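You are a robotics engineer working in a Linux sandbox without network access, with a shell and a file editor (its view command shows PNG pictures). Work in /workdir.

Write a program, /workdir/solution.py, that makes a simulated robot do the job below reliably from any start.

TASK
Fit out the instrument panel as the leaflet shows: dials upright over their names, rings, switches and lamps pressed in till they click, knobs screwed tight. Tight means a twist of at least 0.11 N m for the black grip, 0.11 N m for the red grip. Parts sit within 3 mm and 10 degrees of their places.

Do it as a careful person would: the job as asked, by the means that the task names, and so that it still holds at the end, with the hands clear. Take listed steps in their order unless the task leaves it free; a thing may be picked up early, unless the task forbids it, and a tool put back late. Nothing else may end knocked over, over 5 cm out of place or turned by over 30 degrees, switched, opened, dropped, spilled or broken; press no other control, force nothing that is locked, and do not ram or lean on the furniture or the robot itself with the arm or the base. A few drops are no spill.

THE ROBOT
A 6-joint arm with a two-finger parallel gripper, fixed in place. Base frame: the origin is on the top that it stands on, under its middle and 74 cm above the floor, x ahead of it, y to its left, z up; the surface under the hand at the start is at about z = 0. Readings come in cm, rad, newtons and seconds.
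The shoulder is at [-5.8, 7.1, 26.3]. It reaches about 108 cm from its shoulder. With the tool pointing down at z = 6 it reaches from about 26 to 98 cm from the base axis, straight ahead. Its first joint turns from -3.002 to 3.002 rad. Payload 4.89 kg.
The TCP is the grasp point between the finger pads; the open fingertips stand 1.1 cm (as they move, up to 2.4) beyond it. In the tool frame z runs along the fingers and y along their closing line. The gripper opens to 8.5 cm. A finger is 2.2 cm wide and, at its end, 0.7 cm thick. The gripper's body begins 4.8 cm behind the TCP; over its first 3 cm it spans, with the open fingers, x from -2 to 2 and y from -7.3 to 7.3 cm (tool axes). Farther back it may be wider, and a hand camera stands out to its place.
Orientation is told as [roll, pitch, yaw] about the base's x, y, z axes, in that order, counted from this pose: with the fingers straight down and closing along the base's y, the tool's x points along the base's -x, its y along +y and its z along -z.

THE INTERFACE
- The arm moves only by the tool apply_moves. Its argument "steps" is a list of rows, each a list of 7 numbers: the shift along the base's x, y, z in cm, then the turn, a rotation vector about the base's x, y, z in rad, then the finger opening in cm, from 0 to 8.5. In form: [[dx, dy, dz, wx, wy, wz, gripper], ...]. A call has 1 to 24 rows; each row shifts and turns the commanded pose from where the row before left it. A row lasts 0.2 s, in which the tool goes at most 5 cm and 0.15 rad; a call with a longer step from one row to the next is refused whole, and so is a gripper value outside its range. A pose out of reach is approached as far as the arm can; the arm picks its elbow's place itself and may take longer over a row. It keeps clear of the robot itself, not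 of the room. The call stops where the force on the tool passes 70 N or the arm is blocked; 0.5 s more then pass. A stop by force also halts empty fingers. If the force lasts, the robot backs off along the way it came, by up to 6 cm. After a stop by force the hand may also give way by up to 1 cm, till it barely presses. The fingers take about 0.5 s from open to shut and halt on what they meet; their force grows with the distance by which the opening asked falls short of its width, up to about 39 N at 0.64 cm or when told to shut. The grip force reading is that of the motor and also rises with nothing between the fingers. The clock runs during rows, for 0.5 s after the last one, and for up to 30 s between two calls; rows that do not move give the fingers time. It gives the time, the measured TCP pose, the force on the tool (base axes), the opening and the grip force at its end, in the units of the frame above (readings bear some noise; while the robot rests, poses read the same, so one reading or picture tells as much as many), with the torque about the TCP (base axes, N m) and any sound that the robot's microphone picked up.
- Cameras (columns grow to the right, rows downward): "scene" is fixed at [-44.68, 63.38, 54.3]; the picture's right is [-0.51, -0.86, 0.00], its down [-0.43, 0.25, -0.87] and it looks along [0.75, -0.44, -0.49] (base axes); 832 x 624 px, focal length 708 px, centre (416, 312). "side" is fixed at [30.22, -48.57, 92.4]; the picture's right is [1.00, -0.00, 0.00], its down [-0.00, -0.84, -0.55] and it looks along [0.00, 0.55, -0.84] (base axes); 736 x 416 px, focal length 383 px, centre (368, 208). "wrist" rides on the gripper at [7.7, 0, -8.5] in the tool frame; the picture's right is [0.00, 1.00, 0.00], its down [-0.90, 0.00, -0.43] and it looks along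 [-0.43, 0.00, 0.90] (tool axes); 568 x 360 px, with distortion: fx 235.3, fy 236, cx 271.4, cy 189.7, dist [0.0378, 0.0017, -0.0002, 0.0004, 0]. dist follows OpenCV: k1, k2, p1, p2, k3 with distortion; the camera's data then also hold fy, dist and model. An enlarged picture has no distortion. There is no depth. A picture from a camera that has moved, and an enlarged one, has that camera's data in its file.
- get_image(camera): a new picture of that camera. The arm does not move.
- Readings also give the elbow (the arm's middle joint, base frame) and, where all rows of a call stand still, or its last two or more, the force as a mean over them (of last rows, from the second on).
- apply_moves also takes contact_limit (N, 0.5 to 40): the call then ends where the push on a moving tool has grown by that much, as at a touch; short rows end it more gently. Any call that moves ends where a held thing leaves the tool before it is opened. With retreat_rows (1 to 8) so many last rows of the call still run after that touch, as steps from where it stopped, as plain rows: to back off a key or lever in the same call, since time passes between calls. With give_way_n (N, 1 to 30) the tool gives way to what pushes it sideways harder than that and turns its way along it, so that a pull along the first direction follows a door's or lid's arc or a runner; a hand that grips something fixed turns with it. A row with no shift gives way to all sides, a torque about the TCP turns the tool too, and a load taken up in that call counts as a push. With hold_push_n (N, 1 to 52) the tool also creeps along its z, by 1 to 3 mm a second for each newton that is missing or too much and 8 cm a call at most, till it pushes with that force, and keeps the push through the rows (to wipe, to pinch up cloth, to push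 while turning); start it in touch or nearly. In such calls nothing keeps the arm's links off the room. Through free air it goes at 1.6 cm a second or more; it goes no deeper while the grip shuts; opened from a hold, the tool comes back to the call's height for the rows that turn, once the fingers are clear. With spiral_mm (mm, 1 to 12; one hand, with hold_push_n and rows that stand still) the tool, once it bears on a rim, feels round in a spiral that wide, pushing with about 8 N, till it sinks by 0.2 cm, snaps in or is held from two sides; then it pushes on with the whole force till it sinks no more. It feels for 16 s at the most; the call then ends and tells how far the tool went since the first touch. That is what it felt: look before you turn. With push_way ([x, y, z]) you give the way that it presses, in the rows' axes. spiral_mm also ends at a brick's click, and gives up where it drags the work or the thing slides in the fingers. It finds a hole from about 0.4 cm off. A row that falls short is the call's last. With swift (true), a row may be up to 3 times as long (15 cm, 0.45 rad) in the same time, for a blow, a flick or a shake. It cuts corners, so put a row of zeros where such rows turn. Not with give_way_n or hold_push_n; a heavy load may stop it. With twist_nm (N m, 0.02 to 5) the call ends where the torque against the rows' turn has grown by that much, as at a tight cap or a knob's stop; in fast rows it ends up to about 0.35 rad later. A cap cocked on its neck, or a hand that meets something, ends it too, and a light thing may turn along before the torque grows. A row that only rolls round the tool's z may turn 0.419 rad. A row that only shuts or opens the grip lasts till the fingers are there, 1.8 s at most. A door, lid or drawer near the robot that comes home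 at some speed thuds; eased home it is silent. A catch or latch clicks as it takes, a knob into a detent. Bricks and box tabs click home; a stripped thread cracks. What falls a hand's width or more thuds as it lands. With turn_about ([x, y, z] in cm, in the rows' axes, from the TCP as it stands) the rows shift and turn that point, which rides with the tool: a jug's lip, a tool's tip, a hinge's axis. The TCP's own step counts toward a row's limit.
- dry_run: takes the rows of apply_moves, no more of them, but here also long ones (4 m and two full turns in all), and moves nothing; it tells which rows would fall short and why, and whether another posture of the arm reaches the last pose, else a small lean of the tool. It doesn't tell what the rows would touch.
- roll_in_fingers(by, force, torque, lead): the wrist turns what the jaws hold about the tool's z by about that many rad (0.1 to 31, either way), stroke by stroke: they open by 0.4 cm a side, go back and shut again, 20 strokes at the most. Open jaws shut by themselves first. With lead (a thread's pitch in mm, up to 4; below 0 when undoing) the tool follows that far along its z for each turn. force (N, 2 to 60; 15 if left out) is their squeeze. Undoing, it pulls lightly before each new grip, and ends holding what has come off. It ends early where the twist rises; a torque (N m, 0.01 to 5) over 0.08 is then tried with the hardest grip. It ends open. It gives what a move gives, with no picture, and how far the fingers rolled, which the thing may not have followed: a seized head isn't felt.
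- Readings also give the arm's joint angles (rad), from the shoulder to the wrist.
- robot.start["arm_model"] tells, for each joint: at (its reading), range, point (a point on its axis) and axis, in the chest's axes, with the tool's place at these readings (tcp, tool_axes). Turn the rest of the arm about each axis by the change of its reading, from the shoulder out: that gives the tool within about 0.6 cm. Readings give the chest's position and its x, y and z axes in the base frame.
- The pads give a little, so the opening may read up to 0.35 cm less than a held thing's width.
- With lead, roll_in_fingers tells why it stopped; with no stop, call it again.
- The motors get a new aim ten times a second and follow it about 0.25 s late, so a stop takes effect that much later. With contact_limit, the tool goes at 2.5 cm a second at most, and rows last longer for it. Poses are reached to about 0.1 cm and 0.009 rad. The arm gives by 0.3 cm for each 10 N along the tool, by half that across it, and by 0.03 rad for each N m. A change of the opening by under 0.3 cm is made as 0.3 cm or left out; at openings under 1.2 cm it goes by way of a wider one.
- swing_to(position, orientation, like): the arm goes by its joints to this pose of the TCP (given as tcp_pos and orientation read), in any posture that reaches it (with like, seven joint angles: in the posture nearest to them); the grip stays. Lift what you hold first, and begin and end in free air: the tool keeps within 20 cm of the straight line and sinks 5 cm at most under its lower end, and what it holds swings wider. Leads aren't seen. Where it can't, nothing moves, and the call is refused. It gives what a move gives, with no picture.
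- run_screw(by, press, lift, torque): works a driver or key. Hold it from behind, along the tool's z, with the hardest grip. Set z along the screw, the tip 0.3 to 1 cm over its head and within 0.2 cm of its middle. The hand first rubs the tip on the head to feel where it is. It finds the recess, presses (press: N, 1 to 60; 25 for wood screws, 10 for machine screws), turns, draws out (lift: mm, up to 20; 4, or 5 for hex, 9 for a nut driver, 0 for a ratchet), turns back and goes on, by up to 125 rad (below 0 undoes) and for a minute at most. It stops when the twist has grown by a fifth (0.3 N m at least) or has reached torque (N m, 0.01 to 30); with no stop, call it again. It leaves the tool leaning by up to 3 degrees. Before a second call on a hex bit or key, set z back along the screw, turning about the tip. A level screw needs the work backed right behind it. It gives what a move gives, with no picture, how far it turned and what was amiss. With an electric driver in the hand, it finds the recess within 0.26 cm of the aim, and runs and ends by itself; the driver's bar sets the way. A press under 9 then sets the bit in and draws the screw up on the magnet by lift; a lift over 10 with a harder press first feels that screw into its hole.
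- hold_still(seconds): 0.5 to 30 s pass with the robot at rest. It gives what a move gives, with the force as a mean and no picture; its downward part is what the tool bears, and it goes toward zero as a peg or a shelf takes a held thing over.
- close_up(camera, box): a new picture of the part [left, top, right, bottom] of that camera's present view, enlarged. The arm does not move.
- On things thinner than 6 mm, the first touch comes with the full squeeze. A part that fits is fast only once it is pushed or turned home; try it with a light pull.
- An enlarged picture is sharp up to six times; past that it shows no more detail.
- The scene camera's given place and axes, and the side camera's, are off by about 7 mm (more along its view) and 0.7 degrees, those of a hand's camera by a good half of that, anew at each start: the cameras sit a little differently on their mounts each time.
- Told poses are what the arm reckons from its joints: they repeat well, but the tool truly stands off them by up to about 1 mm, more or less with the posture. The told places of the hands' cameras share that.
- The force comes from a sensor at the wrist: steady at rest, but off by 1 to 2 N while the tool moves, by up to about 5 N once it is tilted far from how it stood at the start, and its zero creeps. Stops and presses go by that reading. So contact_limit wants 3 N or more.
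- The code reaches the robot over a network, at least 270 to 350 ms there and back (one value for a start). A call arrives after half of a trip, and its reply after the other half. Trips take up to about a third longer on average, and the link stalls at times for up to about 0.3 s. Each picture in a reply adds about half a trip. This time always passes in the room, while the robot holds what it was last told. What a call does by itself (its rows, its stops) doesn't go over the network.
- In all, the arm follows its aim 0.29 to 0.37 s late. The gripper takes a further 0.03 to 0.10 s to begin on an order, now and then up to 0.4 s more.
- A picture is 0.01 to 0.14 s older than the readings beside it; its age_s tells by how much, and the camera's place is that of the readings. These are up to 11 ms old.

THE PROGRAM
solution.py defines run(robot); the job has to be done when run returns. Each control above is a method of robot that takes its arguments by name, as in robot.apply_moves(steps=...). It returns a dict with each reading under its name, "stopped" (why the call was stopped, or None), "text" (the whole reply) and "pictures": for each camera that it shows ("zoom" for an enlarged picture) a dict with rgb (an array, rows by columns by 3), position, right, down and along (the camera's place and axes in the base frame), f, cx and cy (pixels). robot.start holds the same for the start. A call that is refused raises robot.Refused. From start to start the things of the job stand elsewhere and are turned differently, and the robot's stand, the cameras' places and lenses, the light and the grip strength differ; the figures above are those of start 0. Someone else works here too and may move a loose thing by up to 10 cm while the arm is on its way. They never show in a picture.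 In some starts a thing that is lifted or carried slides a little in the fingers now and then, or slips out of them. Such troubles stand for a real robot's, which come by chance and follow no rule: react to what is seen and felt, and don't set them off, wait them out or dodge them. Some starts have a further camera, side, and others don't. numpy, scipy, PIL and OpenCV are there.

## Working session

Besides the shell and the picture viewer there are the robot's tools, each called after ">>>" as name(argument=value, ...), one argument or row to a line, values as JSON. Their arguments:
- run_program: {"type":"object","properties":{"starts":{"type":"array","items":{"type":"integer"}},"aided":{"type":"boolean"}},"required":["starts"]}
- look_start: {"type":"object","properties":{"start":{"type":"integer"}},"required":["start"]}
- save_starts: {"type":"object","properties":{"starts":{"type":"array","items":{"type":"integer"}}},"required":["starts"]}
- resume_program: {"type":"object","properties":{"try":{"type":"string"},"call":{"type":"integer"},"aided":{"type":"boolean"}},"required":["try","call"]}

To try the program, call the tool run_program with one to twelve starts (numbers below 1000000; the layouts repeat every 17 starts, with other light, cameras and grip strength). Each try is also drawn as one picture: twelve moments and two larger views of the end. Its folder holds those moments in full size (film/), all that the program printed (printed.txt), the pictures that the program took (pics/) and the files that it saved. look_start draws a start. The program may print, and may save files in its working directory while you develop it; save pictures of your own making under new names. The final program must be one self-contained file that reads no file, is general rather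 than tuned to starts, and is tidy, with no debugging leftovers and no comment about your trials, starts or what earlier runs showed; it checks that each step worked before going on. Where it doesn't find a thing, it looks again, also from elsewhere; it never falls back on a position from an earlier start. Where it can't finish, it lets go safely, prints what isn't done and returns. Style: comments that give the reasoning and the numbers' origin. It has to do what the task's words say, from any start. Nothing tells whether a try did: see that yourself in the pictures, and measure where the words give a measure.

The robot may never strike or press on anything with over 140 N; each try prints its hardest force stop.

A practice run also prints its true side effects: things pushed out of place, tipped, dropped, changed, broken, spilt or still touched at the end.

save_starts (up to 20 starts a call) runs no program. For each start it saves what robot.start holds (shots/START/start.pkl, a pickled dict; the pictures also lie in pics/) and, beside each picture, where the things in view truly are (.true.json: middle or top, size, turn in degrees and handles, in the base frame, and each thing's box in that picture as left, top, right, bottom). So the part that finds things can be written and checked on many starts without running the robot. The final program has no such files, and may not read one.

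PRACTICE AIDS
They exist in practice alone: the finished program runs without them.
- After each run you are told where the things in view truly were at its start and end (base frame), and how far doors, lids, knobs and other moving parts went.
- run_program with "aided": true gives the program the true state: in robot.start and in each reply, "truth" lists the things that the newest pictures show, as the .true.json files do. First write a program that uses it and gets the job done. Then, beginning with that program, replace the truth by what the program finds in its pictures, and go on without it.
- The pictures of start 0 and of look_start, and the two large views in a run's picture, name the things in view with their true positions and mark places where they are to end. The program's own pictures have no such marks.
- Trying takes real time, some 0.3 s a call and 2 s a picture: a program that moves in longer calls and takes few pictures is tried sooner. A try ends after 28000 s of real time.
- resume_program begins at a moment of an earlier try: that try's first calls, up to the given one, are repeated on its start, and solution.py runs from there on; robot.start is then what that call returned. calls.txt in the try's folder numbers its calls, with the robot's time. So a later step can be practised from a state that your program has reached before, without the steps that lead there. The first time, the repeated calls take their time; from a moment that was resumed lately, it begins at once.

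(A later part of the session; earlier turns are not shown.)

>>> run_program(
  starts=[2007,2010,2011,2019,2012,2014,2015,2009,2006,2008,2013,2018],
  aided=true,
)

```text
start 2007: the program ran to its end; ended at 1408 s after 595 calls; force stops 0; side effects: none; picture: runs/017_start2007/film.png
truly, at the start (base frame, cm): fuel gauge middle [39.7, 31.5, 1.7], turned -77.0 degrees; speed gauge middle [18.2, 21.8, 1.7], turned -89.0 degrees; horizon gauge middle [34.3, 42.6, 1.7], turned -80.0 degrees; altitude gauge middle [16.7, 51.8, 1.7], turned -14.0 degrees; engine gauge middle [12.7, 38.9, 1.7], turned -82.0 degrees; starter key middle [43.5, -22.0, 2.6], turned -90.0 degrees; bezel ring middle [19.2, -3.7, 0.8], turned -75.0 degrees; bezel ring middle [22.0, -18.1, 0.8], turned -111.0 degrees; bezel ring middle [13.8, -28.8, 0.8], turned -97.0 degrees; bezel ring middle [35.2, -14.0, 0.8], turned -81.0 degrees; bezel ring middle [26.8, -27.9, 0.8], turned -81.0 degrees; toggle middle [43.5, 46.5, 2.6], turned -90.0 degrees; toggle middle [43.5, 42.0, 2.6], turned -90.0 degrees; toggle middle [43.5, 37.5, 2.6], turned -90.0 degrees; red lens middle [43.5, -26.5, 2.4], turned -90.0 degrees; green lens middle [43.5, -17.5, 2.4], turned -90.0 degrees
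truly, at the end (base frame, cm): fuel gauge middle [33.7, 23.6, 3.5], turned -90.0 degrees; speed gauge middle [39.6, 17.8, 3.5], turned -90.0 degrees; horizon gauge middle [40.7, 10.0, 3.5], turned -90.0 degrees; altitude gauge middle [39.6, 2.1, 3.5], turned -89.0 degrees; engine gauge middle [33.7, -3.7, 3.5], turned -90.0 degrees; starter key middle [33.5, 10.0, 4.9], turned -90.0 degrees; bezel ring middle [33.7, -3.7, 4.8], turned -75.0 degrees; bezel ring middle [40.7, 10.0, 4.8], turned 39.0 degrees; bezel ring middle [39.5, 2.2, 4.8], turned -81.0 degrees; bezel ring middle [33.7, 23.7, 4.8], turned 54.0 degrees; bezel ring middle [39.5, 17.8, 4.8], turned 84.0 degrees; toggle middle [28.5, 14.5, 4.5], turned -90.0 degrees; toggle middle [28.5, 10.0, 4.5], turned -90.0 degrees; toggle middle [28.5, 5.5, 4.5], turned -90.0 degrees; red lens middle [33.5, 14.5, 4.3], turned 15.0 degrees; green lens middle [33.5, 5.5, 4.3], turned -45.0 degrees
The panel is fitted out.

start 2010: the program ran to its end; ended at 1490 s after 621 calls; force stops 0; side effects: none; picture: runs/017_start2010/film.png
truly, at the start (base frame, cm): fuel gauge middle [40.7, 28.3, 1.7], turned -62.0 degrees; speed gauge middle [32.0, 35.2, 1.7], turned -160.0 degrees; horizon gauge middle [33.6, 46.3, 1.7], turned -88.0 degrees; altitude gauge middle [25.4, 53.2, 1.7], turned -13.0 degrees; engine gauge middle [15.7, 42.0, 1.7], turned -115.0 degrees; starter key middle [43.5, -22.0, 2.6], turned -90.0 degrees; bezel ring middle [22.3, -12.5, 0.8], turned -72.0 degrees; bezel ring middle [17.7, -22.5, 0.8], turned -86.0 degrees; bezel ring middle [19.3, -34.6, 0.8], turned -91.0 degrees; bezel ring middle [35.6, -14.6, 0.8], turned -106.0 degrees; bezel ring middle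 [27.1, -21.5, 0.8], turned -68.0 degrees; toggle middle [43.5, 46.5, 2.6], turned -90.0 degrees; toggle middle [43.5, 42.0, 2.6], turned -90.0 degrees; toggle middle [43.5, 37.5, 2.6], turned -90.0 degrees; red lens middle [43.5, -26.5, 2.4], turned -90.0 degrees; green lens middle [43.5, -17.5, 2.4], turned -90.0 degrees
truly, at the end (base frame, cm): fuel gauge middle [33.7, 23.7, 3.5], turned -89.0 degrees; speed gauge middle [39.5, 17.8, 3.5], turned -90.0 degrees; horizon gauge middle [40.7, 10.0, 3.5], turned -90.0 degrees; altitude gauge middle [39.5, 2.2, 3.5], turned -90.0 degrees; engine gauge middle [33.7, -3.7, 3.5], turned -90.0 degrees; starter key middle [33.5, 10.0, 4.9], turned -90.0 degrees; bezel ring middle [40.7, 10.0, 4.8], turned -27.0 degrees; bezel ring middle [33.7, -3.7, 4.8], turned -85.0 degrees; bezel ring middle [39.5, 2.2, 4.8], turned -61.0 degrees; bezel ring middle [33.7, 23.7, 4.8], turned 29.0 degrees; bezel ring middle [39.5, 17.8, 4.8], turned -38.0 degrees; toggle middle [28.5, 14.5, 4.5], turned -90.0 degrees; toggle middle [28.5, 5.5, 4.5], turned -90.0 degrees; toggle middle [28.5, 10.0, 4.5], turned -90.0 degrees; red lens middle [33.5, 14.5, 4.3], turned -90.0 degrees; green lens middle [33.5, 5.5, 4.3], turned -45.0 degrees
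The panel is fitted out.

start 2011: the program ran to its end; ended at 1353 s after 590 calls; force stops 0; side effects: none; picture: runs/017_start2011/film.png
truly, at the start (base frame, cm): fuel gauge middle [37.5, 30.8, 1.7], turned -77.0 degrees; speed gauge middle [15.8, 29.3, 1.7], turned -161.0 degrees; horizon gauge middle [36.9, 40.3, 1.7], turned -89.0 degrees; altitude gauge middle [21.4, 52.2, 1.7], turned -4.0 degrees; engine gauge middle [18.0, 38.5, 1.7], turned -121.0 degrees; starter key middle [43.5, -22.0, 2.6], turned -90.0 degrees; bezel ring middle [18.7, -14.2, 0.8], turned -107.0 degrees; bezel ring middle [24.8, -23.5, 0.8], turned -112.0 degrees; bezel ring middle [24.8, -35.7, 0.8], turned -122.0 degrees; bezel ring middle [33.2, -13.1, 0.8], turned -105.0 degrees; bezel ring middle [35.4, -26.2, 0.8], turned -104.0 degrees; toggle middle [43.5, 46.5, 2.6], turned -90.0 degrees; toggle middle [43.5, 42.0, 2.6], turned -90.0 degrees; toggle middle [43.5, 37.5, 2.6], turned -90.0 degrees; red lens middle [43.5, -26.5, 2.4], turned -90.0 degrees; green lens middle [43.5, -17.5, 2.4], turned -90.0 degrees
truly, at the end (base frame, cm): fuel gauge middle [33.7, 23.7, 3.5], turned -91.0 degrees; speed gauge middle [39.5, 17.8, 3.5], turned -90.0 degrees; horizon gauge middle [40.8, 10.0, 3.5], turned -90.0 degrees; altitude gauge middle [39.5, 2.1, 3.5], turned -90.0 degrees; engine gauge middle [33.7, -3.7, 3.5], turned -90.0 degrees; starter key middle [33.5, 10.0, 4.9], turned -90.0 degrees; bezel ring middle [33.7, -3.7, 4.8], turned -107.0 degrees; bezel ring middle [40.7, 10.0, 4.8], turned -67.0 degrees; bezel ring middle [39.5, 2.2, 4.8], turned -92.0 degrees; bezel ring middle [39.5, 17.8, 4.8], turned -76.0 degrees; bezel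 ring middle [33.7, 23.7, 4.8], turned 46.0 degrees; toggle middle [28.5, 14.5, 4.5], turned -90.0 degrees; toggle middle [28.5, 5.5, 4.5], turned -90.0 degrees; toggle middle [28.5, 10.0, 4.5], turned -90.0 degrees; red lens middle [33.5, 14.5, 4.3], turned -74.0 degrees; green lens middle [33.5, 5.5, 4.3], turned -46.0 degrees
The panel is fitted out.

start 2019: the program ran to its end; ended at 1416 s after 604 calls; force stops 0; side effects: none; picture: runs/017_start2019/film.png
truly, at the start (base frame, cm): fuel gauge middle [33.8, 35.0, 1.7], turned -76.0 degrees; speed gauge middle [12.4, 32.3, 1.7], turned -88.0 degrees; horizon gauge middle [34.0, 46.1, 1.7], turned -85.0 degrees; altitude gauge middle [27.3, 53.5, 1.7], turned -26.0 degrees; engine gauge middle [20.3, 41.6, 1.7], turned -82.0 degrees; starter key middle [43.5, -22.0, 2.6], turned -90.0 degrees; bezel ring middle [17.2, -5.2, 0.8], turned -90.0 degrees; bezel ring middle [22.8, -14.2, 0.8], turned -70.0 degrees; bezel ring middle [19.4, -34.1, 0.8], turned -101.0 degrees; bezel ring middle [39.1, -9.9, 0.8], turned -62.0 degrees; bezel ring middle [29.2, -26.5, 0.8], turned -66.0 degrees; toggle middle [43.5, 46.5, 2.6], turned -90.0 degrees; toggle middle [43.5, 42.0, 2.6], turned -90.0 degrees; toggle middle [43.5, 37.5, 2.6], turned -90.0 degrees; red lens middle [43.5, -26.5, 2.4], turned -90.0 degrees; green lens middle [43.5, -17.5, 2.4], turned -90.0 degrees
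truly, at the end (base frame, cm): fuel gauge middle [33.8, 23.7, 3.5], turned -90.0 degrees; speed gauge middle [39.6, 17.8, 3.5], turned -90.0 degrees; horizon gauge middle [40.7, 10.0, 3.5], turned -90.0 degrees; altitude gauge middle [39.5, 2.1, 3.5], turned -90.0 degrees; engine gauge middle [33.7, -3.6, 3.5], turned -89.0 degrees; starter key middle [33.5, 10.0, 4.9], turned -90.0 degrees; bezel ring middle [33.7, -3.7, 4.8], turned -45.0 degrees; bezel ring middle [40.7, 10.0, 4.8], turned 65.0 degrees; bezel ring middle [39.5, 2.2, 4.8], turned -72.0 degrees; bezel ring middle [39.5, 17.8, 4.8], turned -62.0 degrees; bezel ring middle [33.7, 23.7, 4.8], turned 99.0 degrees; toggle middle [28.5, 14.5, 4.5], turned -90.0 degrees; toggle middle [28.5, 10.0, 4.5], turned -90.0 degrees; toggle middle [28.5, 5.5, 4.5], turned -90.0 degrees; red lens middle [33.5, 14.5, 4.3], turned 15.0 degrees; green lens middle [33.5, 5.5, 4.3], turned -78.0 degrees
The panel is fitted out.

start 2012: the program ran to its end; ended at 1470 s after 644 calls; force stops 0; side effects: none; picture: runs/017_start2012/film.png
truly, at the start (base frame, cm): fuel gauge middle [43.3, 19.5, 1.7], turned -54.0 degrees; speed gauge middle [20.5, 19.5, 1.7], turned -141.0 degrees; horizon gauge middle [35.3, 26.7, 1.7], turned -88.0 degrees; altitude gauge middle [12.0, 36.1, 1.7], turned -64.0 degrees; engine gauge middle [24.7, 28.1, 1.7], turned -92.0 degrees; starter key middle [43.5, -32.0, 2.6], turned -90.0 degrees; bezel ring middle [16.8, -12.3, 0.8], turned -92.0 degrees; bezel ring middle [19.5, -22.3, 0.8], turned -56.0 degrees; bezel ring middle [12.6, -34.1, 0.8], turned -93.0 degrees; bezel ring middle [43.9, -17.3, 0.8], turned -99.0 degrees; bezel ring middle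 [35.1, -34.8, 0.8], turned -53.0 degrees; toggle middle [43.5, 36.5, 2.6], turned -90.0 degrees; toggle middle [43.5, 32.0, 2.6], turned -90.0 degrees; toggle middle [43.5, 27.5, 2.6], turned -90.0 degrees; red lens middle [43.5, -36.5, 2.4], turned -90.0 degrees; green lens middle [43.5, -27.5, 2.4], turned -90.0 degrees
truly, at the end (base frame, cm): fuel gauge middle [33.7, 13.6, 3.5], turned -89.0 degrees; speed gauge middle [39.5, 7.8, 3.5], turned -89.0 degrees; horizon gauge middle [40.7, -0.1, 3.5], turned -90.0 degrees; altitude gauge middle [39.5, -7.8, 3.5], turned -90.0 degrees; engine gauge middle [33.8, -13.7, 3.5], turned -90.0 degrees; starter key middle [33.5, 0.1, 4.9], turned -90.0 degrees; bezel ring middle [33.7, -13.7, 4.8], turned -63.0 degrees; bezel ring middle [40.7, 0.0, 4.8], turned 64.0 degrees; bezel ring middle [39.5, -7.8, 4.8], turned 27.0 degrees; bezel ring middle [39.5, 7.8, 4.8], turned -85.0 degrees; bezel ring middle [33.7, 13.7, 4.8], turned -53.0 degrees; toggle middle [28.5, 0.0, 4.5], turned -90.0 degrees; toggle middle [28.5, -4.5, 4.5], turned -90.0 degrees; toggle middle [28.5, 4.5, 4.5], turned -90.0 degrees; red lens middle [33.5, 4.5, 4.3], turned -30.0 degrees; green lens middle [33.5, -4.5, 4.3], turned -45.0 degrees
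The panel is fitted out.

start 2014: the program ran to its end; ended at 1416 s after 601 calls; force stops 0; side effects: none; picture: runs/017_start2014/film.png
truly, at the start (base frame, cm): fuel gauge middle [14.4, 34.5, 1.7], turned 2.0 degrees; speed gauge middle [4.2, 18.8, 1.7], turned -105.0 degrees; horizon gauge middle [9.0, 26.5, 1.7], turned -36.0 degrees; altitude gauge middle [-12.1, 33.2, 1.7], turned 26.0 degrees; engine gauge middle [1.3, 35.0, 1.7], turned -65.0 degrees; starter key middle [60.5, 1.1, 2.6], turned -45.0 degrees; bezel ring middle [40.2, -8.5, 0.8], turned -65.0 degrees; bezel ring middle [45.8, -15.7, 0.8], turned -10.0 degrees; bezel ring middle [55.6, -22.1, 0.8], turned -64.0 degrees; bezel ring middle [49.6, 6.5, 0.8], turned -62.0 degrees; bezel ring middle [54.6, -10.1, 0.8], turned -41.0 degrees; toggle middle [12.0, 49.5, 2.6], turned -45.0 degrees; toggle middle [15.2, 46.3, 2.6], turned -45.0 degrees; toggle middle [18.4, 43.1, 2.6], turned -45.0 degrees; red lens middle [63.6, -2.1, 2.4], turned -45.0 degrees; green lens middle [57.3, 4.2, 2.4], turned -45.0 degrees
truly, at the end (base frame, cm): fuel gauge middle [21.2, 26.4, 3.5], turned -44.0 degrees; speed gauge middle [29.4, 26.4, 3.5], turned -45.0 degrees; horizon gauge middle [35.8, 21.8, 3.5], turned -45.0 degrees; altitude gauge middle [40.5, 15.4, 3.5], turned -45.0 degrees; engine gauge middle [40.6, 7.1, 3.5], turned -44.0 degrees; starter key middle [30.8, 16.6, 4.9], turned -45.0 degrees; bezel ring middle [35.9, 21.7, 4.8], turned 25.0 degrees; bezel ring middle [40.6, 7.1, 4.8], turned 35.0 degrees; bezel ring middle [40.5, 15.3, 4.8], turned 11.0 degrees; bezel ring middle [21.2, 26.4, 4.8], turned -62.0 degrees; bezel ring middle [29.5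, 26.4, 4.8], turned 65.0 degrees; toggle middle [27.2, 13.1, 4.5], turned -45.0 degrees; toggle middle [30.4, 9.9, 4.5], turned -45.0 degrees; toggle middle [24.0, 16.3, 4.5], turned -45.0 degrees; red lens middle [27.6, 19.8, 4.3], turned 30.0 degrees; green lens middle [33.9, 13.4, 4.3], turned -58.0 degrees
The panel is fitted out.

start 2015: the program ran to its end; ended at 173 s after 79 calls; force stops 0; side effects: none; picture: runs/017_start2015/film.png
truly, at the start (base frame, cm): fuel gauge middle [18.6, 34.1, 1.7], turned -23.0 degrees; horizon gauge middle [7.3, 23.7, 1.7], turned -49.0 degrees; altitude gauge middle [-9.1, 42.8, 1.7], turned 34.0 degrees; engine gauge middle [6.3, 36.3, 1.7], turned -65.0 degrees; starter key middle [60.5, 1.0, 2.6], turned -45.0 degrees; bezel ring middle [32.8, -9.0, 0.8], turned -65.0 degrees; bezel ring middle [41.5, -20.6, 0.8], turned -16.0 degrees; bezel ring middle [48.3, -13.9, 0.8], turned -43.0 degrees; bezel ring middle [47.1, 3.7, 0.8], turned -80.0 degrees; bezel ring middle [42.5, -5.0, 0.8], turned -44.0 degrees; toggle middle [12.0, 49.5, 2.6], turned -45.0 degrees; toggle middle [15.2, 46.3, 2.6], turned -45.0 degrees; toggle middle [18.4, 43.1, 2.6], turned -45.0 degrees; red lens middle [63.6, -2.1, 2.4], turned -45.0 degrees; green lens middle [57.3, 4.2, 2.4], turned -45.0 degrees; black grip middle [61.7, -10.5, 0.9], turned -38.0 degrees
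truly, at the end (base frame, cm): fuel gauge middle [21.3, 26.4, 3.5], turned -45.0 degrees; horizon gauge middle [7.3, 23.7, 1.7], turned -49.0 degrees; altitude gauge middle [-9.1, 42.8, 1.7], turned 34.0 degrees; engine gauge middle [6.3, 36.3, 1.7], turned -65.0 degrees; starter key middle [60.5, 1.0, 2.6], turned -45.0 degrees; bezel ring middle [32.8, -9.0, 0.8], turned -65.0 degrees; bezel ring middle [41.5, -20.6, 0.8], turned -16.0 degrees; bezel ring middle [48.3, -13.9, 0.8], turned -43.0 degrees; bezel ring middle [47.1, 3.7, 0.8], turned -80.0 degrees; bezel ring middle [42.5, -5.0, 0.8], turned -44.0 degrees; toggle middle [12.0, 49.5, 2.6], turned -45.0 degrees; toggle middle [15.2, 46.3, 2.6], turned -45.0 degrees; toggle middle [18.4, 43.1, 2.6], turned -45.0 degrees; red lens middle [63.6, -2.1, 2.4], turned -45.0 degrees; green lens middle [57.3, 4.2, 2.4], turned -45.0 degrees; black grip middle [61.7, -10.5, 0.9], turned -38.0 degrees
Stopped at the speed gauge: there is no place to set it down.
Not fitted: speed gauge, horizon gauge, altitude gauge, engine gauge, bezel ring, bezel ring, bezel ring, bezel ring, bezel ring, toggle, toggle, toggle, red lens, green lens, black knob, red knob, starter key.

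start 2009: the program ran to its end; ended at 1346 s after 580 calls; force stops 1, the hardest at 76 N; side effects: none; picture: runs/017_start2009/film.png
truly, at the start (base frame, cm): fuel gauge middle [76.3, -28.9, 1.7], turned -153.0 degrees; speed gauge middle [77.0, -11.8, 1.7], turned 164.0 degrees; horizon gauge middle [85.3, -29.4, 1.7], turned 155.0 degrees; altitude gauge middle [98.4, -18.5, 1.7], turned -101.0 degrees; engine gauge middle [89.6, -11.4, 1.7], turned 170.0 degrees; starter key middle [23.0, -38.5, 2.6], turned -180.0 degrees; bezel ring middle [42.2, -8.5, 0.8], turned 145.0 degrees; bezel ring middle [25.2, -10.0, 0.8], turned -148.0 degrees; bezel ring middle [24.8, -20.5, 0.8], turned -143.0 degrees; bezel ring middle [31.0, -30.2, 0.8], turned -175.0 degrees; bezel ring middle [18.0, -30.9, 0.8], turned 159.0 degrees; toggle middle [91.5, -38.5, 2.6], turned -180.0 degrees; toggle middle [87.0, -38.5, 2.6], turned -180.0 degrees; toggle middle [82.5, -38.5, 2.6], turned -180.0 degrees; red lens middle [18.5, -38.5, 2.4], turned -180.0 degrees; green lens middle [27.5, -38.5, 2.4], turned -180.0 degrees
truly, at the end (base frame, cm): fuel gauge middle [68.7, -28.7, 3.5], turned -180.0 degrees; speed gauge middle [62.8, -34.5, 3.5], turned -180.0 degrees; horizon gauge middle [55.0, -35.7, 3.5], turned -180.0 degrees; altitude gauge middle [47.2, -34.5, 3.5], turned 180.0 degrees; engine gauge middle [41.3, -28.7, 3.5], turned 180.0 degrees; starter key middle [55.0, -28.5, 4.9], turned -180.0 degrees; bezel ring middle [62.8, -34.5, 4.8], turned 175.0 degrees; bezel ring middle [47.2, -34.5, 4.8], turned -118.0 degrees; bezel ring middle [41.3, -28.7, 4.8], turned -113.0 degrees; bezel ring middle [68.7, -28.7, 4.8],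 turned -101.0 degrees; bezel ring middle [55.0, -35.7, 4.8], turned 174.0 degrees; toggle middle [50.5, -23.5, 4.5], turned 180.0 degrees; toggle middle [55.0, -23.5, 4.5], turned 180.0 degrees; toggle middle [59.5, -23.5, 4.5], turned -180.0 degrees; red lens middle [59.5, -28.5, 4.3], turned -89.0 degrees; green lens middle [50.5, -28.5, 4.3], turned -165.0 degrees
The panel is fitted out.

start 2006: the program ran to its end; ended at 1343 s after 579 calls; force stops 0; side effects: none; picture: runs/017_start2006/film.png
truly, at the start (base frame, cm): fuel gauge middle [17.8, 33.2, 1.7], turned -15.0 degrees; speed gauge middle [6.8, 28.2, 1.7], turned -63.0 degrees; horizon gauge middle [7.6, 44.9, 1.7], turned -54.0 degrees; altitude gauge middle [-6.5, 31.5, 1.7], turned 14.0 degrees; engine gauge middle [0.2, 38.3, 1.7], turned -49.0 degrees; starter key middle [60.5, 1.0, 2.6], turned -45.0 degrees; bezel ring middle [29.4, -10.7, 0.8], turned -30.0 degrees; bezel ring middle [46.8, -11.3, 0.8], turned -19.0 degrees; bezel ring middle [52.5, -21.3, 0.8], turned -76.0 degrees; bezel ring middle [47.0, 1.6, 0.8], turned -44.0 degrees; bezel ring middle [54.9, -5.8, 0.8], turned -30.0 degrees; toggle middle [12.0, 49.5, 2.6], turned -45.0 degrees; toggle middle [15.2, 46.3, 2.6], turned -45.0 degrees; toggle middle [18.4, 43.1, 2.6], turned -45.0 degrees; red lens middle [63.6, -2.1, 2.4], turned -45.0 degrees; green lens middle [57.3, 4.2, 2.4], turned -45.0 degrees
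truly, at the end (base frame, cm): fuel gauge middle [21.2, 26.4, 3.5], turned -45.0 degrees; speed gauge middle [29.5, 26.4, 3.5], turned -47.0 degrees; horizon gauge middle [35.9, 21.7, 3.5], turned -45.0 degrees; altitude gauge middle [40.5, 15.4, 3.5], turned -44.0 degrees; engine gauge middle [40.6, 7.1, 3.5], turned -45.0 degrees; starter key middle [30.7, 16.7, 4.9], turned -45.0 degrees; bezel ring middle [40.6, 7.1, 4.8], turned 60.0 degrees; bezel ring middle [35.9, 21.7, 4.8], turned -5.0 degrees; bezel ring middle [40.5, 15.3, 4.8], turned -2.0 degrees; bezel ring middle [21.2, 26.4, 4.8], turned 47.0 degrees; bezel ring middle [29.5, 26.4, 4.8], turned -30.0 degrees; toggle middle [24.0, 16.3, 4.5], turned -45.0 degrees; toggle middle [30.4, 9.9, 4.5], turned -45.0 degrees; toggle middle [27.2, 13.1, 4.5], turned -45.0 degrees; red lens middle [27.6, 19.8, 4.3], turned -60.0 degrees; green lens middle [33.9, 13.4, 4.3], turned -60.0 degrees
The panel is fitted out.

start 2008: the program ran to its end; ended at 1284 s after 543 calls; force stops 0; side effects: none; picture: runs/017_start2008/film.png
truly, at the start (base frame, cm): fuel gauge middle [25.8, 36.4, 1.7], turned -45.0 degrees; speed gauge middle [16.3, 32.5, 1.7], turned -53.0 degrees; horizon gauge middle [8.9, 28.0, 1.7], turned -22.0 degrees; engine gauge middle [6.9, 43.1, 1.7], turned -68.0 degrees; starter key middle [60.5, 1.0, 2.6], turned -45.0 degrees; bezel ring middle [39.3, -7.5, 0.8], turned -44.0 degrees; bezel ring middle [46.8, -10.9, 0.8], turned -50.0 degrees; bezel ring middle [53.8, -16.7, 0.8], turned -38.0 degrees; bezel ring middle [47.4, 4.7, 0.8], turned -54.0 degrees; bezel ring middle [52.6, -4.2, 0.8], turned -18.0 degrees; toggle middle [12.0, 49.5, 2.6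], turned -45.0 degrees; toggle middle [15.2, 46.3, 2.6], turned -45.0 degrees; toggle middle [18.4, 43.1, 2.6], turned -45.0 degrees; red lens middle [63.6, -2.1, 2.4], turned -45.0 degrees; green lens middle [57.3, 4.2, 2.4], turned -45.0 degrees; black grip middle [63.6, -13.4, 0.9], turned -16.0 degrees
truly, at the end (base frame, cm): fuel gauge middle [21.2, 26.4, 3.5], turned -45.0 degrees; speed gauge middle [29.6, 26.4, 3.5], turned -44.0 degrees; horizon gauge middle [35.9, 21.7, 3.5], turned -45.0 degrees; altitude gauge middle [40.6, 15.4, 3.5], turned -45.0 degrees; engine gauge middle [40.6, 7.0, 3.5], turned -45.0 degrees; starter key middle [30.8, 16.6, 4.9], turned -45.0 degrees; bezel ring middle [40.6, 7.1, 4.8], turned -29.0 degrees; bezel ring middle [35.9, 21.7, 4.8], turned -4.0 degrees; bezel ring middle [40.5, 15.3, 4.8], turned -8.0 degrees; bezel ring middle [21.2, 26.4, 4.8], turned -39.0 degrees; bezel ring middle [29.5, 26.4, 4.8], turned -4.0 degrees; toggle middle [24.0, 16.3, 4.5], turned -45.0 degrees; toggle middle [30.4, 9.9, 4.5], turned -45.0 degrees; toggle middle [27.2, 13.1, 4.5], turned -45.0 degrees; red lens middle [27.6, 19.8, 4.3], turned -62.0 degrees; green lens middle [33.9, 13.4, 4.3], turned 1.0 degrees
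The panel is fitted out.

start 2013: the program ran to its end; ended at 1400 s after 608 calls; force stops 0; side effects: none; picture: runs/017_start2013/film.png
truly, at the start (base frame, cm): fuel gauge middle [25.4, 35.5, 1.7], turned -33.0 degrees; speed gauge middle [10.5, 31.1, 1.7], turned -50.0 degrees; horizon gauge middle [7.5, 40.2, 1.7], turned -56.0 degrees; altitude gauge middle [-10.0, 34.3, 1.7], turned -2.0 degrees; engine gauge middle [0.9, 32.8, 1.7], turned -48.0 degrees; starter key middle [60.5, 1.1, 2.6], turned -45.0 degrees; bezel ring middle [34.1, -6.7, 0.8], turned -53.0 degrees; bezel ring middle [42.4, -11.2, 0.8], turned -27.0 degrees; bezel ring middle [50.2, -24.9, 0.8], turned -28.0 degrees; bezel ring middle [47.1, 1.1, 0.8], turned -44.0 degrees; bezel ring middle [58.9, -6.5, 0.8], turned -59.0 degrees; toggle middle [12.0, 49.5, 2.6], turned -45.0 degrees; toggle middle [15.2, 46.3, 2.6], turned -45.0 degrees; toggle middle [18.4, 43.1, 2.6], turned -45.0 degrees; red lens middle [63.6, -2.1, 2.4], turned -45.0 degrees; green lens middle [57.3, 4.2, 2.4], turned -45.0 degrees
truly, at the end (base frame, cm): fuel gauge middle [21.3, 26.5, 3.5], turned -44.0 degrees; speed gauge middle [29.5, 26.4, 3.5], turned -45.0 degrees; horizon gauge middle [35.9, 21.7, 3.5], turned -45.0 degrees; altitude gauge middle [40.5, 15.3, 3.5], turned -45.0 degrees; engine gauge middle [40.6, 7.1, 3.5], turned -45.0 degrees; starter key middle [30.8, 16.6, 4.9], turned -45.0 degrees; bezel ring middle [40.6, 7.1, 4.8], turned 7.0 degrees; bezel ring middle [35.9, 21.7, 4.8], turned 63.0 degrees; bezel ring middle [40.5, 15.3, 4.8], turned -28.0 degrees; bezel ring middle [21.2, 26.4, 4.8], turned 46.0 degrees; bezel ring middle [29.5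, 26.4, 4.8], turned -44.0 degrees; toggle middle [24.0, 16.3, 4.5], turned -45.0 degrees; toggle middle [30.4, 9.9, 4.5], turned -45.0 degrees; toggle middle [27.2, 13.1, 4.5], turned -45.0 degrees; red lens middle [27.6, 19.8, 4.3], turned -46.0 degrees; green lens middle [33.9, 13.4, 4.3], turned -60.0 degrees
The panel is fitted out.

start 2018: the program ran to its end; ended at 1347 s after 588 calls; force stops 0; side effects: none; picture: runs/017_start2018/film.png
truly, at the start (base frame, cm): fuel gauge middle [18.5, 35.4, 1.7], turned -34.0 degrees; speed gauge middle [8.4, 19.0, 1.7], turned -65.0 degrees; horizon gauge middle [10.8, 29.7, 1.7], turned -53.0 degrees; altitude gauge middle [-12.7, 32.2, 1.7], turned 3.0 degrees; engine gauge middle [6.6, 44.2, 1.7], turned -36.0 degrees; starter key middle [60.5, 1.1, 2.6], turned -45.0 degrees; bezel ring middle [38.9, -13.4, 0.8], turned -43.0 degrees; bezel ring middle [48.6, -11.7, 0.8], turned -48.0 degrees; bezel ring middle [63.5, -16.7, 0.8], turned -48.0 degrees; bezel ring middle [48.6, 5.8, 0.8], turned -54.0 degrees; bezel ring middle [54.0, -3.5, 0.8], turned -12.0 degrees; toggle middle [12.0, 49.5, 2.6], turned -45.0 degrees; toggle middle [15.2, 46.3, 2.6], turned -45.0 degrees; toggle middle [18.4, 43.1, 2.6], turned -45.0 degrees; red lens middle [63.6, -2.1, 2.4], turned -45.0 degrees; green lens middle [57.3, 4.2, 2.4], turned -45.0 degrees
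truly, at the end (base frame, cm): fuel gauge middle [21.2, 26.4, 3.5], turned -45.0 degrees; speed gauge middle [29.5, 26.4, 3.5], turned -45.0 degrees; horizon gauge middle [35.9, 21.8, 3.5], turned -45.0 degrees; altitude gauge middle [40.5, 15.4, 3.5], turned -45.0 degrees; engine gauge middle [40.6, 7.0, 3.5], turned -45.0 degrees; starter key middle [30.8, 16.6, 4.9], turned -45.0 degrees; bezel ring middle [40.6, 7.1, 4.8], turned 16.0 degrees; bezel ring middle [21.2, 26.4, 4.8], turned 72.0 degrees; bezel ring middle [40.5, 15.3, 4.8], turned 12.0 degrees; bezel ring middle [29.5, 26.4, 4.8], turned -39.0 degrees; bezel ring middle [35.9, 21.7, 4.8], turned 17.0 degrees; toggle middle [30.4, 9.9, 4.5], turned -45.0 degrees; toggle middle [27.2, 13.1, 4.5], turned -45.0 degrees; toggle middle [24.0, 16.3, 4.5], turned -45.0 degrees; red lens middle [27.6, 19.8, 4.3], turned -68.0 degrees; green lens middle [33.9, 13.4, 4.3], turned -59.0 degrees
The panel is fitted out.
```

```bash
cd /workdir && cat runs/017_start2015/short.txt; sed -n '/== speed gauge/,$p' runs/017_start2015/trace.txt | cut -c1-250 | head -60
```

```text
panel [30.8  16.64] 314.97 [-0.011 -0.057 -0.205  0.008 -0.     0.002]
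  search 18 True 18
fuel gauge 61.1 1 #34
  seen fuel gauge [ 0.   -0.05] 0.4 0.95
  in 0.04 [0.   0.05]  
  check fuel gauge [0.05 0.05] -0.4 0.97
speed gauge 101.5 1 #58
  seen speed gauge [ 0.09 -0.05] 0.1 0.91
  grip True lean 0.5 posture 1 gap 4.79
  put away 4.79
  swing False loaded
  swing False loaded
  swing False loaded
  swing False loaded
  swing False loaded
  swing False loaded
  swing False loaded
  swing False loaded
  swing False loaded
  swing False loaded
  swing False loaded
  swing False loaded
  swing False loaded
  swing False loaded
  swing False loaded
  swing False loaded
  swing False loaded
  swing False loaded
  swing False loaded
  swing False loaded
  swing False loaded
  swing False loaded
  swing False loaded
  swing False loaded
  swing False loaded
  swing False loaded
  swing False loaded
  swing False loaded
  swing False loaded
  swing False loaded
  swing False loaded
  swing False loaded
  swing False loaded
  swing False loaded
  swing False loaded
  swing False loaded
  swing False loaded
  swing False loaded
  swing False loaded
  swing False loaded
  swing False loaded
  swing False loaded
  swing False loaded
  swing False loaded
  swing False loaded
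  swing False loaded
  swing False loaded
  swing False loaded
  swing False loaded
  swing False loaded
  swing False loaded
  swing False loaded
  swing False loaded
  swing False loaded
  swing False loaded
  swing False loaded
  swing False loaded
  swing False loaded
  swing False loaded
  swing False loaded
  swing False loaded
  swing False loaded
  swing False loaded
  swing False loaded
  swing False loaded
  swing False loaded
  swing False loaded
  swing False loaded
  swing False loaded
  swing False loaded
  swing False loaded
  swing False loaded
  swing False loaded
  swing False loaded
  swing False loaded
  swing False loaded
  swing False loaded
  swing False loaded
  swing False loaded
  swing False loaded
  swing False loaded
  swing False loaded
  swing False loaded
  swing False loaded
  swing False loaded
  swing False loaded
  swing False loaded
  swing False loaded
  swing False loaded
  swing False loaded
  swing False loaded
  swing False loaded
  swing False loaded
  swing False loaded
  !! put_away there is no place to set it down
  !! fit_once there is no place to set it down
  put away 4.79
  swing False loaded
  swing False loaded
  swing False loaded
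  swing False loaded
  swing False loaded
  swing False loaded
  swing False loaded
  swing False loaded
  swing False loaded
  swing False loaded
  swing False loaded
  swing False loaded
  swing False loaded
  swing False loaded
  swing False loaded
  swing False loaded
  swing False loaded
  swing False loaded
  swing False loaded
  swing False loaded
  swing False loaded
  swing False loaded
  swing False loaded
  swing False loaded
  swing False loaded
  swing False loaded
  swing False loaded
  swing False loaded
  swing False loaded
  swing False loaded
  swing False loaded
  swing False loaded
  swing False loaded
  swing False loaded
  swing False loaded
  swing False loaded
  swing False loaded
  swing False loaded
  swing False loaded
  swing False loaded
  swing False loaded
  swing False loaded
  swing False loaded
  swing False loaded
  swing False loaded
  swing False loaded
  swing False loaded
  swing False loaded
  swing False loaded
  swing False loaded
  swing False loaded
  swing False loaded
  swing False loaded
  swing False loaded
  swing False loaded
  swing False loaded
  swing False loaded
  swing False loaded
  swing False loaded
  swing False loaded
  swing False loaded
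  swing False loaded
  swing False loaded
  swing False loaded
  swing False loaded
  swing False loaded
  swing False loaded
  swing False loaded
  swing False loaded
  swing False loaded
  swing False loaded
  swing False loaded
  swing False loaded
  swing False loaded
  swing False loaded
  swing False loaded
  swing False loaded
  swing False loaded
  swing False loaded
  swing False loaded
  swing False loaded
  swing False loaded
  swing False loaded
  swing False loaded
  swing False loaded
  swing False loaded
  swing False loaded
  swing False loaded
  swing False loaded
  swing False loaded
  swing False loaded
  swing False loaded
  swing False loaded
  swing False loaded
  !! put_away there is no place to set it down
  put away 4.79
  swing False loaded
  swing False loaded
  swing False loaded
  swing False loaded
  swing False loaded
  swing False loaded
  swing False loaded
  swing False loaded
  swing False loaded
  swing False loaded
  swing False loaded
  swing False loaded
  swing False loaded
  swing False loaded
  swing False loaded
  swing False loaded
  swing False loaded
  swing False loaded
  swing False loaded
  swing False loaded
  swing False loaded
  swing False loaded
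  swing False loaded
  swing False loaded
  swing False loaded
  swing False loaded
  swing False loaded
  swing False loaded
  swing False loaded
  swing False loaded
  swing False loaded
  swing False loaded
  swing False loaded
  swing False loaded
  swing False loaded
  swing False loaded
  swing False loaded
  swing False loaded
  swing False loaded
  swing False loaded
  swing False loaded
  swing False loaded
  swing False loaded
  swing False loaded
  swing False loaded
  swing False loaded
  swing False loaded
  swing False loaded
  swing False loaded
  swing False loaded
  swing False loaded
  swing False loaded
  swing False loaded
  swing False loaded
  swing False loaded
  swing False loaded
  swing False loaded
  swing False loaded
  swing False loaded
  swing False loaded
  swing False loaded
  swing False loaded
  swing False loaded
  swing False loaded
  swing False loaded
  swing False loaded
  swing False loaded
  swing False loaded
  swing False loaded
  swing False loaded
  swing False loaded
  swing False loaded
  swing False loaded
  swing False loaded
  swing False loaded
  swing False loaded
  swing False loaded
  swing False loaded
  swing False loaded
  swing False loaded
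  swing False loaded
  swing False loaded
  swing False loaded
  swing False loaded
  swing False loaded
  swing False loaded
  swing False loaded
  swing False loaded
  swing False loaded
  swing False loaded
  swing False loaded
  swing False loaded
  swing False loaded
  swing False loaded
  !! put_away there is no place to set it down
  !! fit_once there is no place to set it down
  put away 4.79
  swing False loaded
  swing False loaded
  swing False loaded
  swing False loaded
  swing False loaded
  swing False loaded
  swing False loaded
  swing False loaded
  swing False loaded
  swing False loaded
  swing False loaded
  swing False loaded
  swing False loaded
  swing False loaded
  swing False loaded
  swing False loaded
  swing False loaded
  swing False loaded
  swing False loaded
  swing False loaded
  swing False loaded
  swing False loaded
  swing False loaded
  swing False loaded
  swing False loaded
  swing False loaded
  swing False loaded
  swing False loaded
  swing False loaded
  swing False loaded
  swing False loaded
  swing False loaded
  swing False loaded
  swing False loaded
  swing False loaded
  swing False loaded
  swing False loaded
  swing False loaded
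  swing False loaded
  swing False loaded
  swing False loaded
  swing False loaded
  swing False loaded
  swing False loaded
  swing False loaded
  swing False loaded
  swing False loaded
  swing False loaded
  swing False loaded
  swing False loaded
  swing False loaded
  swing False loaded
  swing False loaded
  swing False loaded
  swing False loaded
  swing False loaded
  swing False loaded
  swing False loaded
  swing False loaded
  swing False loaded
  swing False loaded
  swing False loaded
  swing False loaded
  swing False loaded
  swing False loaded
  swing False loaded
  swing False loaded
  swing False loaded
  swing False loaded
  swing False loaded
  swing False loaded
  swing False loaded
  swing False loaded
  swing False loaded
  swing False loaded
  swing False loaded
  swing False loaded
  swing False loaded
  swing False loaded
  swing False loaded
  swing False loaded
  swing False loaded
  swing False loaded
  swing False loaded
  swing False loaded
  swing False loaded
  swing False loaded
  swing False loaded
  swing False loaded
  swing False loaded
  swing False loaded
  swing False loaded
  swing False loaded
  swing False loaded
  !! put_away there is no place to set it down
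  put away 4.79
  swing False loaded
  swing False loaded
  swing False loaded
  swing False loaded
  swing False loaded
  swing False loaded
  swing False loaded
  swing False loaded
  swing False loaded
  swing False loaded
  swing False loaded
  swing False loaded
  swing False loaded
  swing False loaded
  swing False loaded
  swing False loaded
  swing False loaded
  swing False loaded
  swing False loaded
  swing False loaded
  swing False loaded
  swing False loaded
  swing False loaded
  swing False loaded
  swing False loaded
  swing False loaded
  swing False loaded
  swing False loaded
  swing False loaded
  swing False loaded
  swing False loaded
  swing False loaded
  swing False loaded
  swing False loaded
  swing False loaded
  swing False loaded
  swing False loaded
  swing False loaded
  swing False loaded
  swing False loaded
  swing False loaded
  swing False loaded
  swing False loaded
  swing False loaded
  swing False loaded
  swing False loaded
  swing False loaded
  swing False loaded
  swing False loaded
  swing False loaded
  swing False loaded
  swing False loaded
  swing False loaded
  swing False loaded
  swing False loaded
  swing False loaded
  swing False loaded
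  swing False loaded
  swing False loaded
  swing False loaded
  swing False loaded
  swing False loaded
  swing False loaded
  swing False loaded
  swing False loaded
  swing False loaded
  swing False loaded
  swing False loaded
  swing False loaded
  swing False loaded
  swing False loaded
  swing False loaded
  swing False loaded
  swing False loaded
  swing False loaded
  swing False loaded
  swing False loaded
  swing False loaded
  swing False loaded
  swing False loaded
  swing False loaded
  swing False loaded
  swing False loaded
  swing False loaded
  swing False loaded
  swing False loaded
  swing False loaded
  swing False loaded
  swing False loaded
  swing False loaded
  swing False loaded
  swing False loaded
  swing False loaded
  swing False loaded
  !! put_away there is no place to set it down
  !! fit_once there is no place to set it down
  put away 4.79
  swing False loaded
  swing False loaded
  swing False loaded
  swing False loaded
  swing False loaded
  swing False loaded
  swing False loaded
  swing False loaded
  swing False loaded
  swing False loaded
  swing False loaded
  swing False loaded
  swing False loaded
  swing False loaded
  swing False loaded
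  swing False loaded
  swing False loaded
  swing False loaded
  swing False loaded
  swing False loaded
  swing False loaded
  swing False loaded
  swing False loaded
  swing False loaded
  swing False loaded
  swing False loaded
  swing False loaded
  swing False loaded
  swing False loaded
  swing False loaded
  swing False loaded
  swing False loaded
  swing False loaded
  swing False loaded
  swing False loaded
  swing False loaded
  swing False loaded
  swing False loaded
  swing False loaded
  swing False loaded
  swing False loaded
  swing False loaded
  swing False loaded
  swing False loaded
  swing False loaded
  swing False loaded
  swing False loaded
  swing False loaded
  swing False loaded
  swing False loaded
  swing False loaded
  swing False loaded
  swing False loaded
  swing False loaded
  swing False loaded
  swing False loaded
  swing False loaded
  swing False loaded
  swing False loaded
  swing False loaded
  swing False loaded
  swing False loaded
  swing False loaded
  swing False loaded
  swing False loaded
  swing False loaded
  swing False loaded
  swing False loaded
  swing False loaded
  swing False loaded
  swing False loaded
  swing False loaded
  swing False loaded
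  swing False loaded
  swing False loaded
  swing False loaded
  swing False loaded
  swing False loaded
  swing False loaded
  swing False loaded
  swing False loaded
  swing False loaded
  swing False loaded
  swing False loaded
  swing False loaded
  swing False loaded
  swing False loaded
  swing False loaded
  swing False loaded
  swing False loaded
  swing False loaded
  swing False loaded
  swing False loaded
  swing False loaded
  !! put_away there is no place to set it down
  put away 4.79
  swing False loaded
  swing False loaded
  swing False loaded
  swing False loaded
  swing False loaded
  swing False loaded
  swing False loaded
  swing False loaded
  swing False loaded
  swing False loaded
  swing False loaded
  swing False loaded
  swing False loaded
  swing False loaded
  swing False loaded
  swing False loaded
  swing False loaded
  swing False loaded
  swing False loaded
  swing False loaded
  swing False loaded
  swing False loaded
  swing False loaded
  swing False loaded
  swing False loaded
  swing False loaded
  swing False loaded
  swing False loaded
  swing False loaded
  swing False loaded
  swing False loaded
  swing False loaded
  swing False loaded
  swing False loaded
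  swing False loaded
  swing False loaded
  swing False loaded
  swing False loaded
  swing False loaded
  swing False loaded
  swing False loaded
  swing False loaded
  swing False loaded
  swing False loaded
  swing False loaded
  swing False loaded
  swing False loaded
  swing False loaded
  swing False loaded
  swing False loaded
  swing False loaded
  swing False loaded
  swing False loaded
  swing False loaded
  swing False loaded
  swing False loaded
  swing False loaded
  swing False loaded
  swing False loaded
  swing False loaded
  swing False loaded
  swing False loaded
  swing False loaded
  swing False loaded
  swing False loaded
  swing False loaded
  swing False loaded
  swing False loaded
  swing False loaded
  swing False loaded
  swing False loaded
  swing False loaded
  swing False loaded
  swing False loaded
  swing False loaded
  swing False loaded
  swing False loaded
  swing False loaded
  swing False loaded
  swing False loaded
  swing False loaded
  swing False loaded
  swing False loaded
  swing False loaded
  swing False loaded
  swing False loaded
  swing False loaded
  swing False loaded
  swing False loaded
  swing False loaded
  swing False loaded
  swing False loaded
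  swing False loaded
  swing False loaded
  !! put_away there is no place to set it down
  !! fit_once there is no place to set it down
  !! fit there is no place to set it down
Stopped at the speed gauge: there is no place to set it down.
  put away 4.79
  swing False loaded
  swing False loaded
  swing False loaded
  swing False loaded
  swing False loaded
  swing False loaded
  swing False loaded
  swing False loaded
  swing False loaded
  swing False loaded
  swing False loaded
  swing False loaded
  swing False loaded
  swing False loaded
  swing False loaded
  swing False loaded
  swing False loaded
  swing False loaded
  swing False loaded
  swing False loaded
  swing False loaded
  swing False loaded
  swing False loaded
  swing False loaded
  swing False loaded
  swing False loaded
  swing False loaded
  swing False loaded
  swing False loaded
  swing False loaded
  swing False loaded
  swing False loaded
  swing False loaded
  swing False loaded
  swing False loaded
  swing False loaded
  swing False loaded
  swing False loaded
  swing False loaded
  swing False loaded
  swing False loaded
  swing False loaded
  swing False loaded
  swing False loaded
  swing False loaded
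  swing False loaded
  swing False loaded
  swing False loaded
  swing False loaded
  swing False loaded
  swing False loaded
  swing False loaded
  swing False loaded
  swing False loaded
  swing False loaded
  swing False loaded
  swing False loaded
  swing False loaded
  swing False loaded
  swing False loaded
  swing False loaded
  swing False loaded
  swing False loaded
  swing False loaded
  swing False loaded
  swing False loaded
  swing False loaded
  swing False loaded
  swing False loaded
  swing False loaded
  swing False loaded
  swing False loaded
  swing False loaded
  swing False loaded
  swing False loaded
  swing False loaded
  swing False loaded
  swing False loaded
  swing False loaded
  swing False loaded
  swing False loaded
  swing False loaded
  swing False loaded
  swing False loaded
  swing False loaded
  swing False loaded
  swing False loaded
  swing False loaded
  swing False loaded
  swing False loaded
  swing False loaded
  swing False loaded
  swing False loaded
  swing False loaded
  !! put_away there is no place to set it down
Not fitted: speed gauge, horizon gauge, altitude gauge, engine gauge, bezel ring, bezel ring, bezel ring, bezel ring, bezel ring, toggle, toggle, toggle, red lens, green lens, black knob, red knob, starter key.
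== speed gauge 101.5 1 #58
#61 apply g/follow t 106.0 p [0.86, 16.12, 11.54] o [0.002, 0.501, 1.567] F [-0.1, 0.7, 0.1] T [-0.08, 0.02, 0.02] gap 8.51 0.0 
   [pic 14 look]
   [pic 15 close_look]
==   seen speed gauge [ 0.09 -0.05] 0.1 0.91
#64 apply g/grip t 109.0 p [0.86, 16.13, 11.54] o [0.003, 0.501, 1.567] F [-0.11, 0.79, 0.12] T [-0.12, 0.02, 0.02] gap 6.13 0.0 
#65 apply g/grip t 114.8 p [0.89, 16.11, 5.86] o [0.003, 0.501, 1.567] F [-0.2, 0.5, 0.4] T [-0.07, 0.0, 0.03] gap 6.13 0.1 {'contact_limit': 7}
#66 apply g/grip t 117.0 p [0.89, 16.13, 4.6] o [0.003, 0.499, 1.567] F [-0.1, 0.4, 0.5] T [-0.05, 0.0, 0.02] gap 6.13 0.1 {'contact_limit': 7}
#67 apply g/settle t 118.4 p [0.89, 16.12, 4.6] o [0.003, 0.501, 1.567] F [-0.13, 0.33, 0.4] T [-0.01, -0.03, 0.04] gap 6.13 0.1 
#68 apply g/settle t 119.8 p [0.89, 16.12, 4.6] o [0.003, 0.501, 1.567] F [0.0, 0.3, 0.3] T [-0.05, 0.01, 0.02] gap 6.13 0.0 
#69 apply g/settle t 121.2 p [0.8, 16.1, 4.6] o [0.003, 0.501, 1.567] F [-0.1, 0.3, 0.6] T [-0.02, 0.01, 0.02] gap 6.13 0.1 
#70 apply g/jaws t 123.0 p [0.79, 16.09, 4.61] o [0.003, 0.501, 1.567] F [-0.27, 0.41, 1.14] T [-0.06, 0.01, 0.02] gap 4.79 50.6 
#71 apply g/grip t 124.8 p [0.9, 16.07, 6.56] o [0.003, 0.501, 1.567] F [0.0, 0.6, -0.6] T [-0.1, 0.03, 0.02] gap 4.79 50.5 
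#72 apply g/back_out t 126.6 p [0.96, 16.1, 11.56] o [0.003, 0.501, 1.567] F [-0.38, 0.0, 0.12] T [-0.08, -0.03, 0.03] gap 4.79 50.6 
==   grip True lean 0.5 posture 1 gap 4.79
==   put away 4.79
==   swing False loaded
==   swing False loaded
==   swing False loaded
==   swing False loaded
==   swing False loaded
==   swing False loaded
==   swing False loaded
==   swing False loaded
==   swing False loaded
==   swing False loaded
==   swing False loaded
==   swing False loaded
==   swing False loaded
==   swing False loaded
==   swing False loaded
==   swing False loaded
==   swing False loaded
==   swing False loaded
==   swing False loaded
==   swing False loaded
==   swing False loaded
==   swing False loaded
==   swing False loaded
==   swing False loaded
==   swing False loaded
==   swing False loaded
==   swing False loaded
==   swing False loaded
==   swing False loaded
==   swing False loaded
==   swing False loaded
==   swing False loaded
==   swing False loaded
==   swing False loaded
==   swing False loaded
==   swing False loaded
==   swing False loaded
==   swing False loaded
==   swing False loaded
==   swing False loaded
==   swing False loaded
==   swing False loaded
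==   swing False loaded
==   swing False loaded
```

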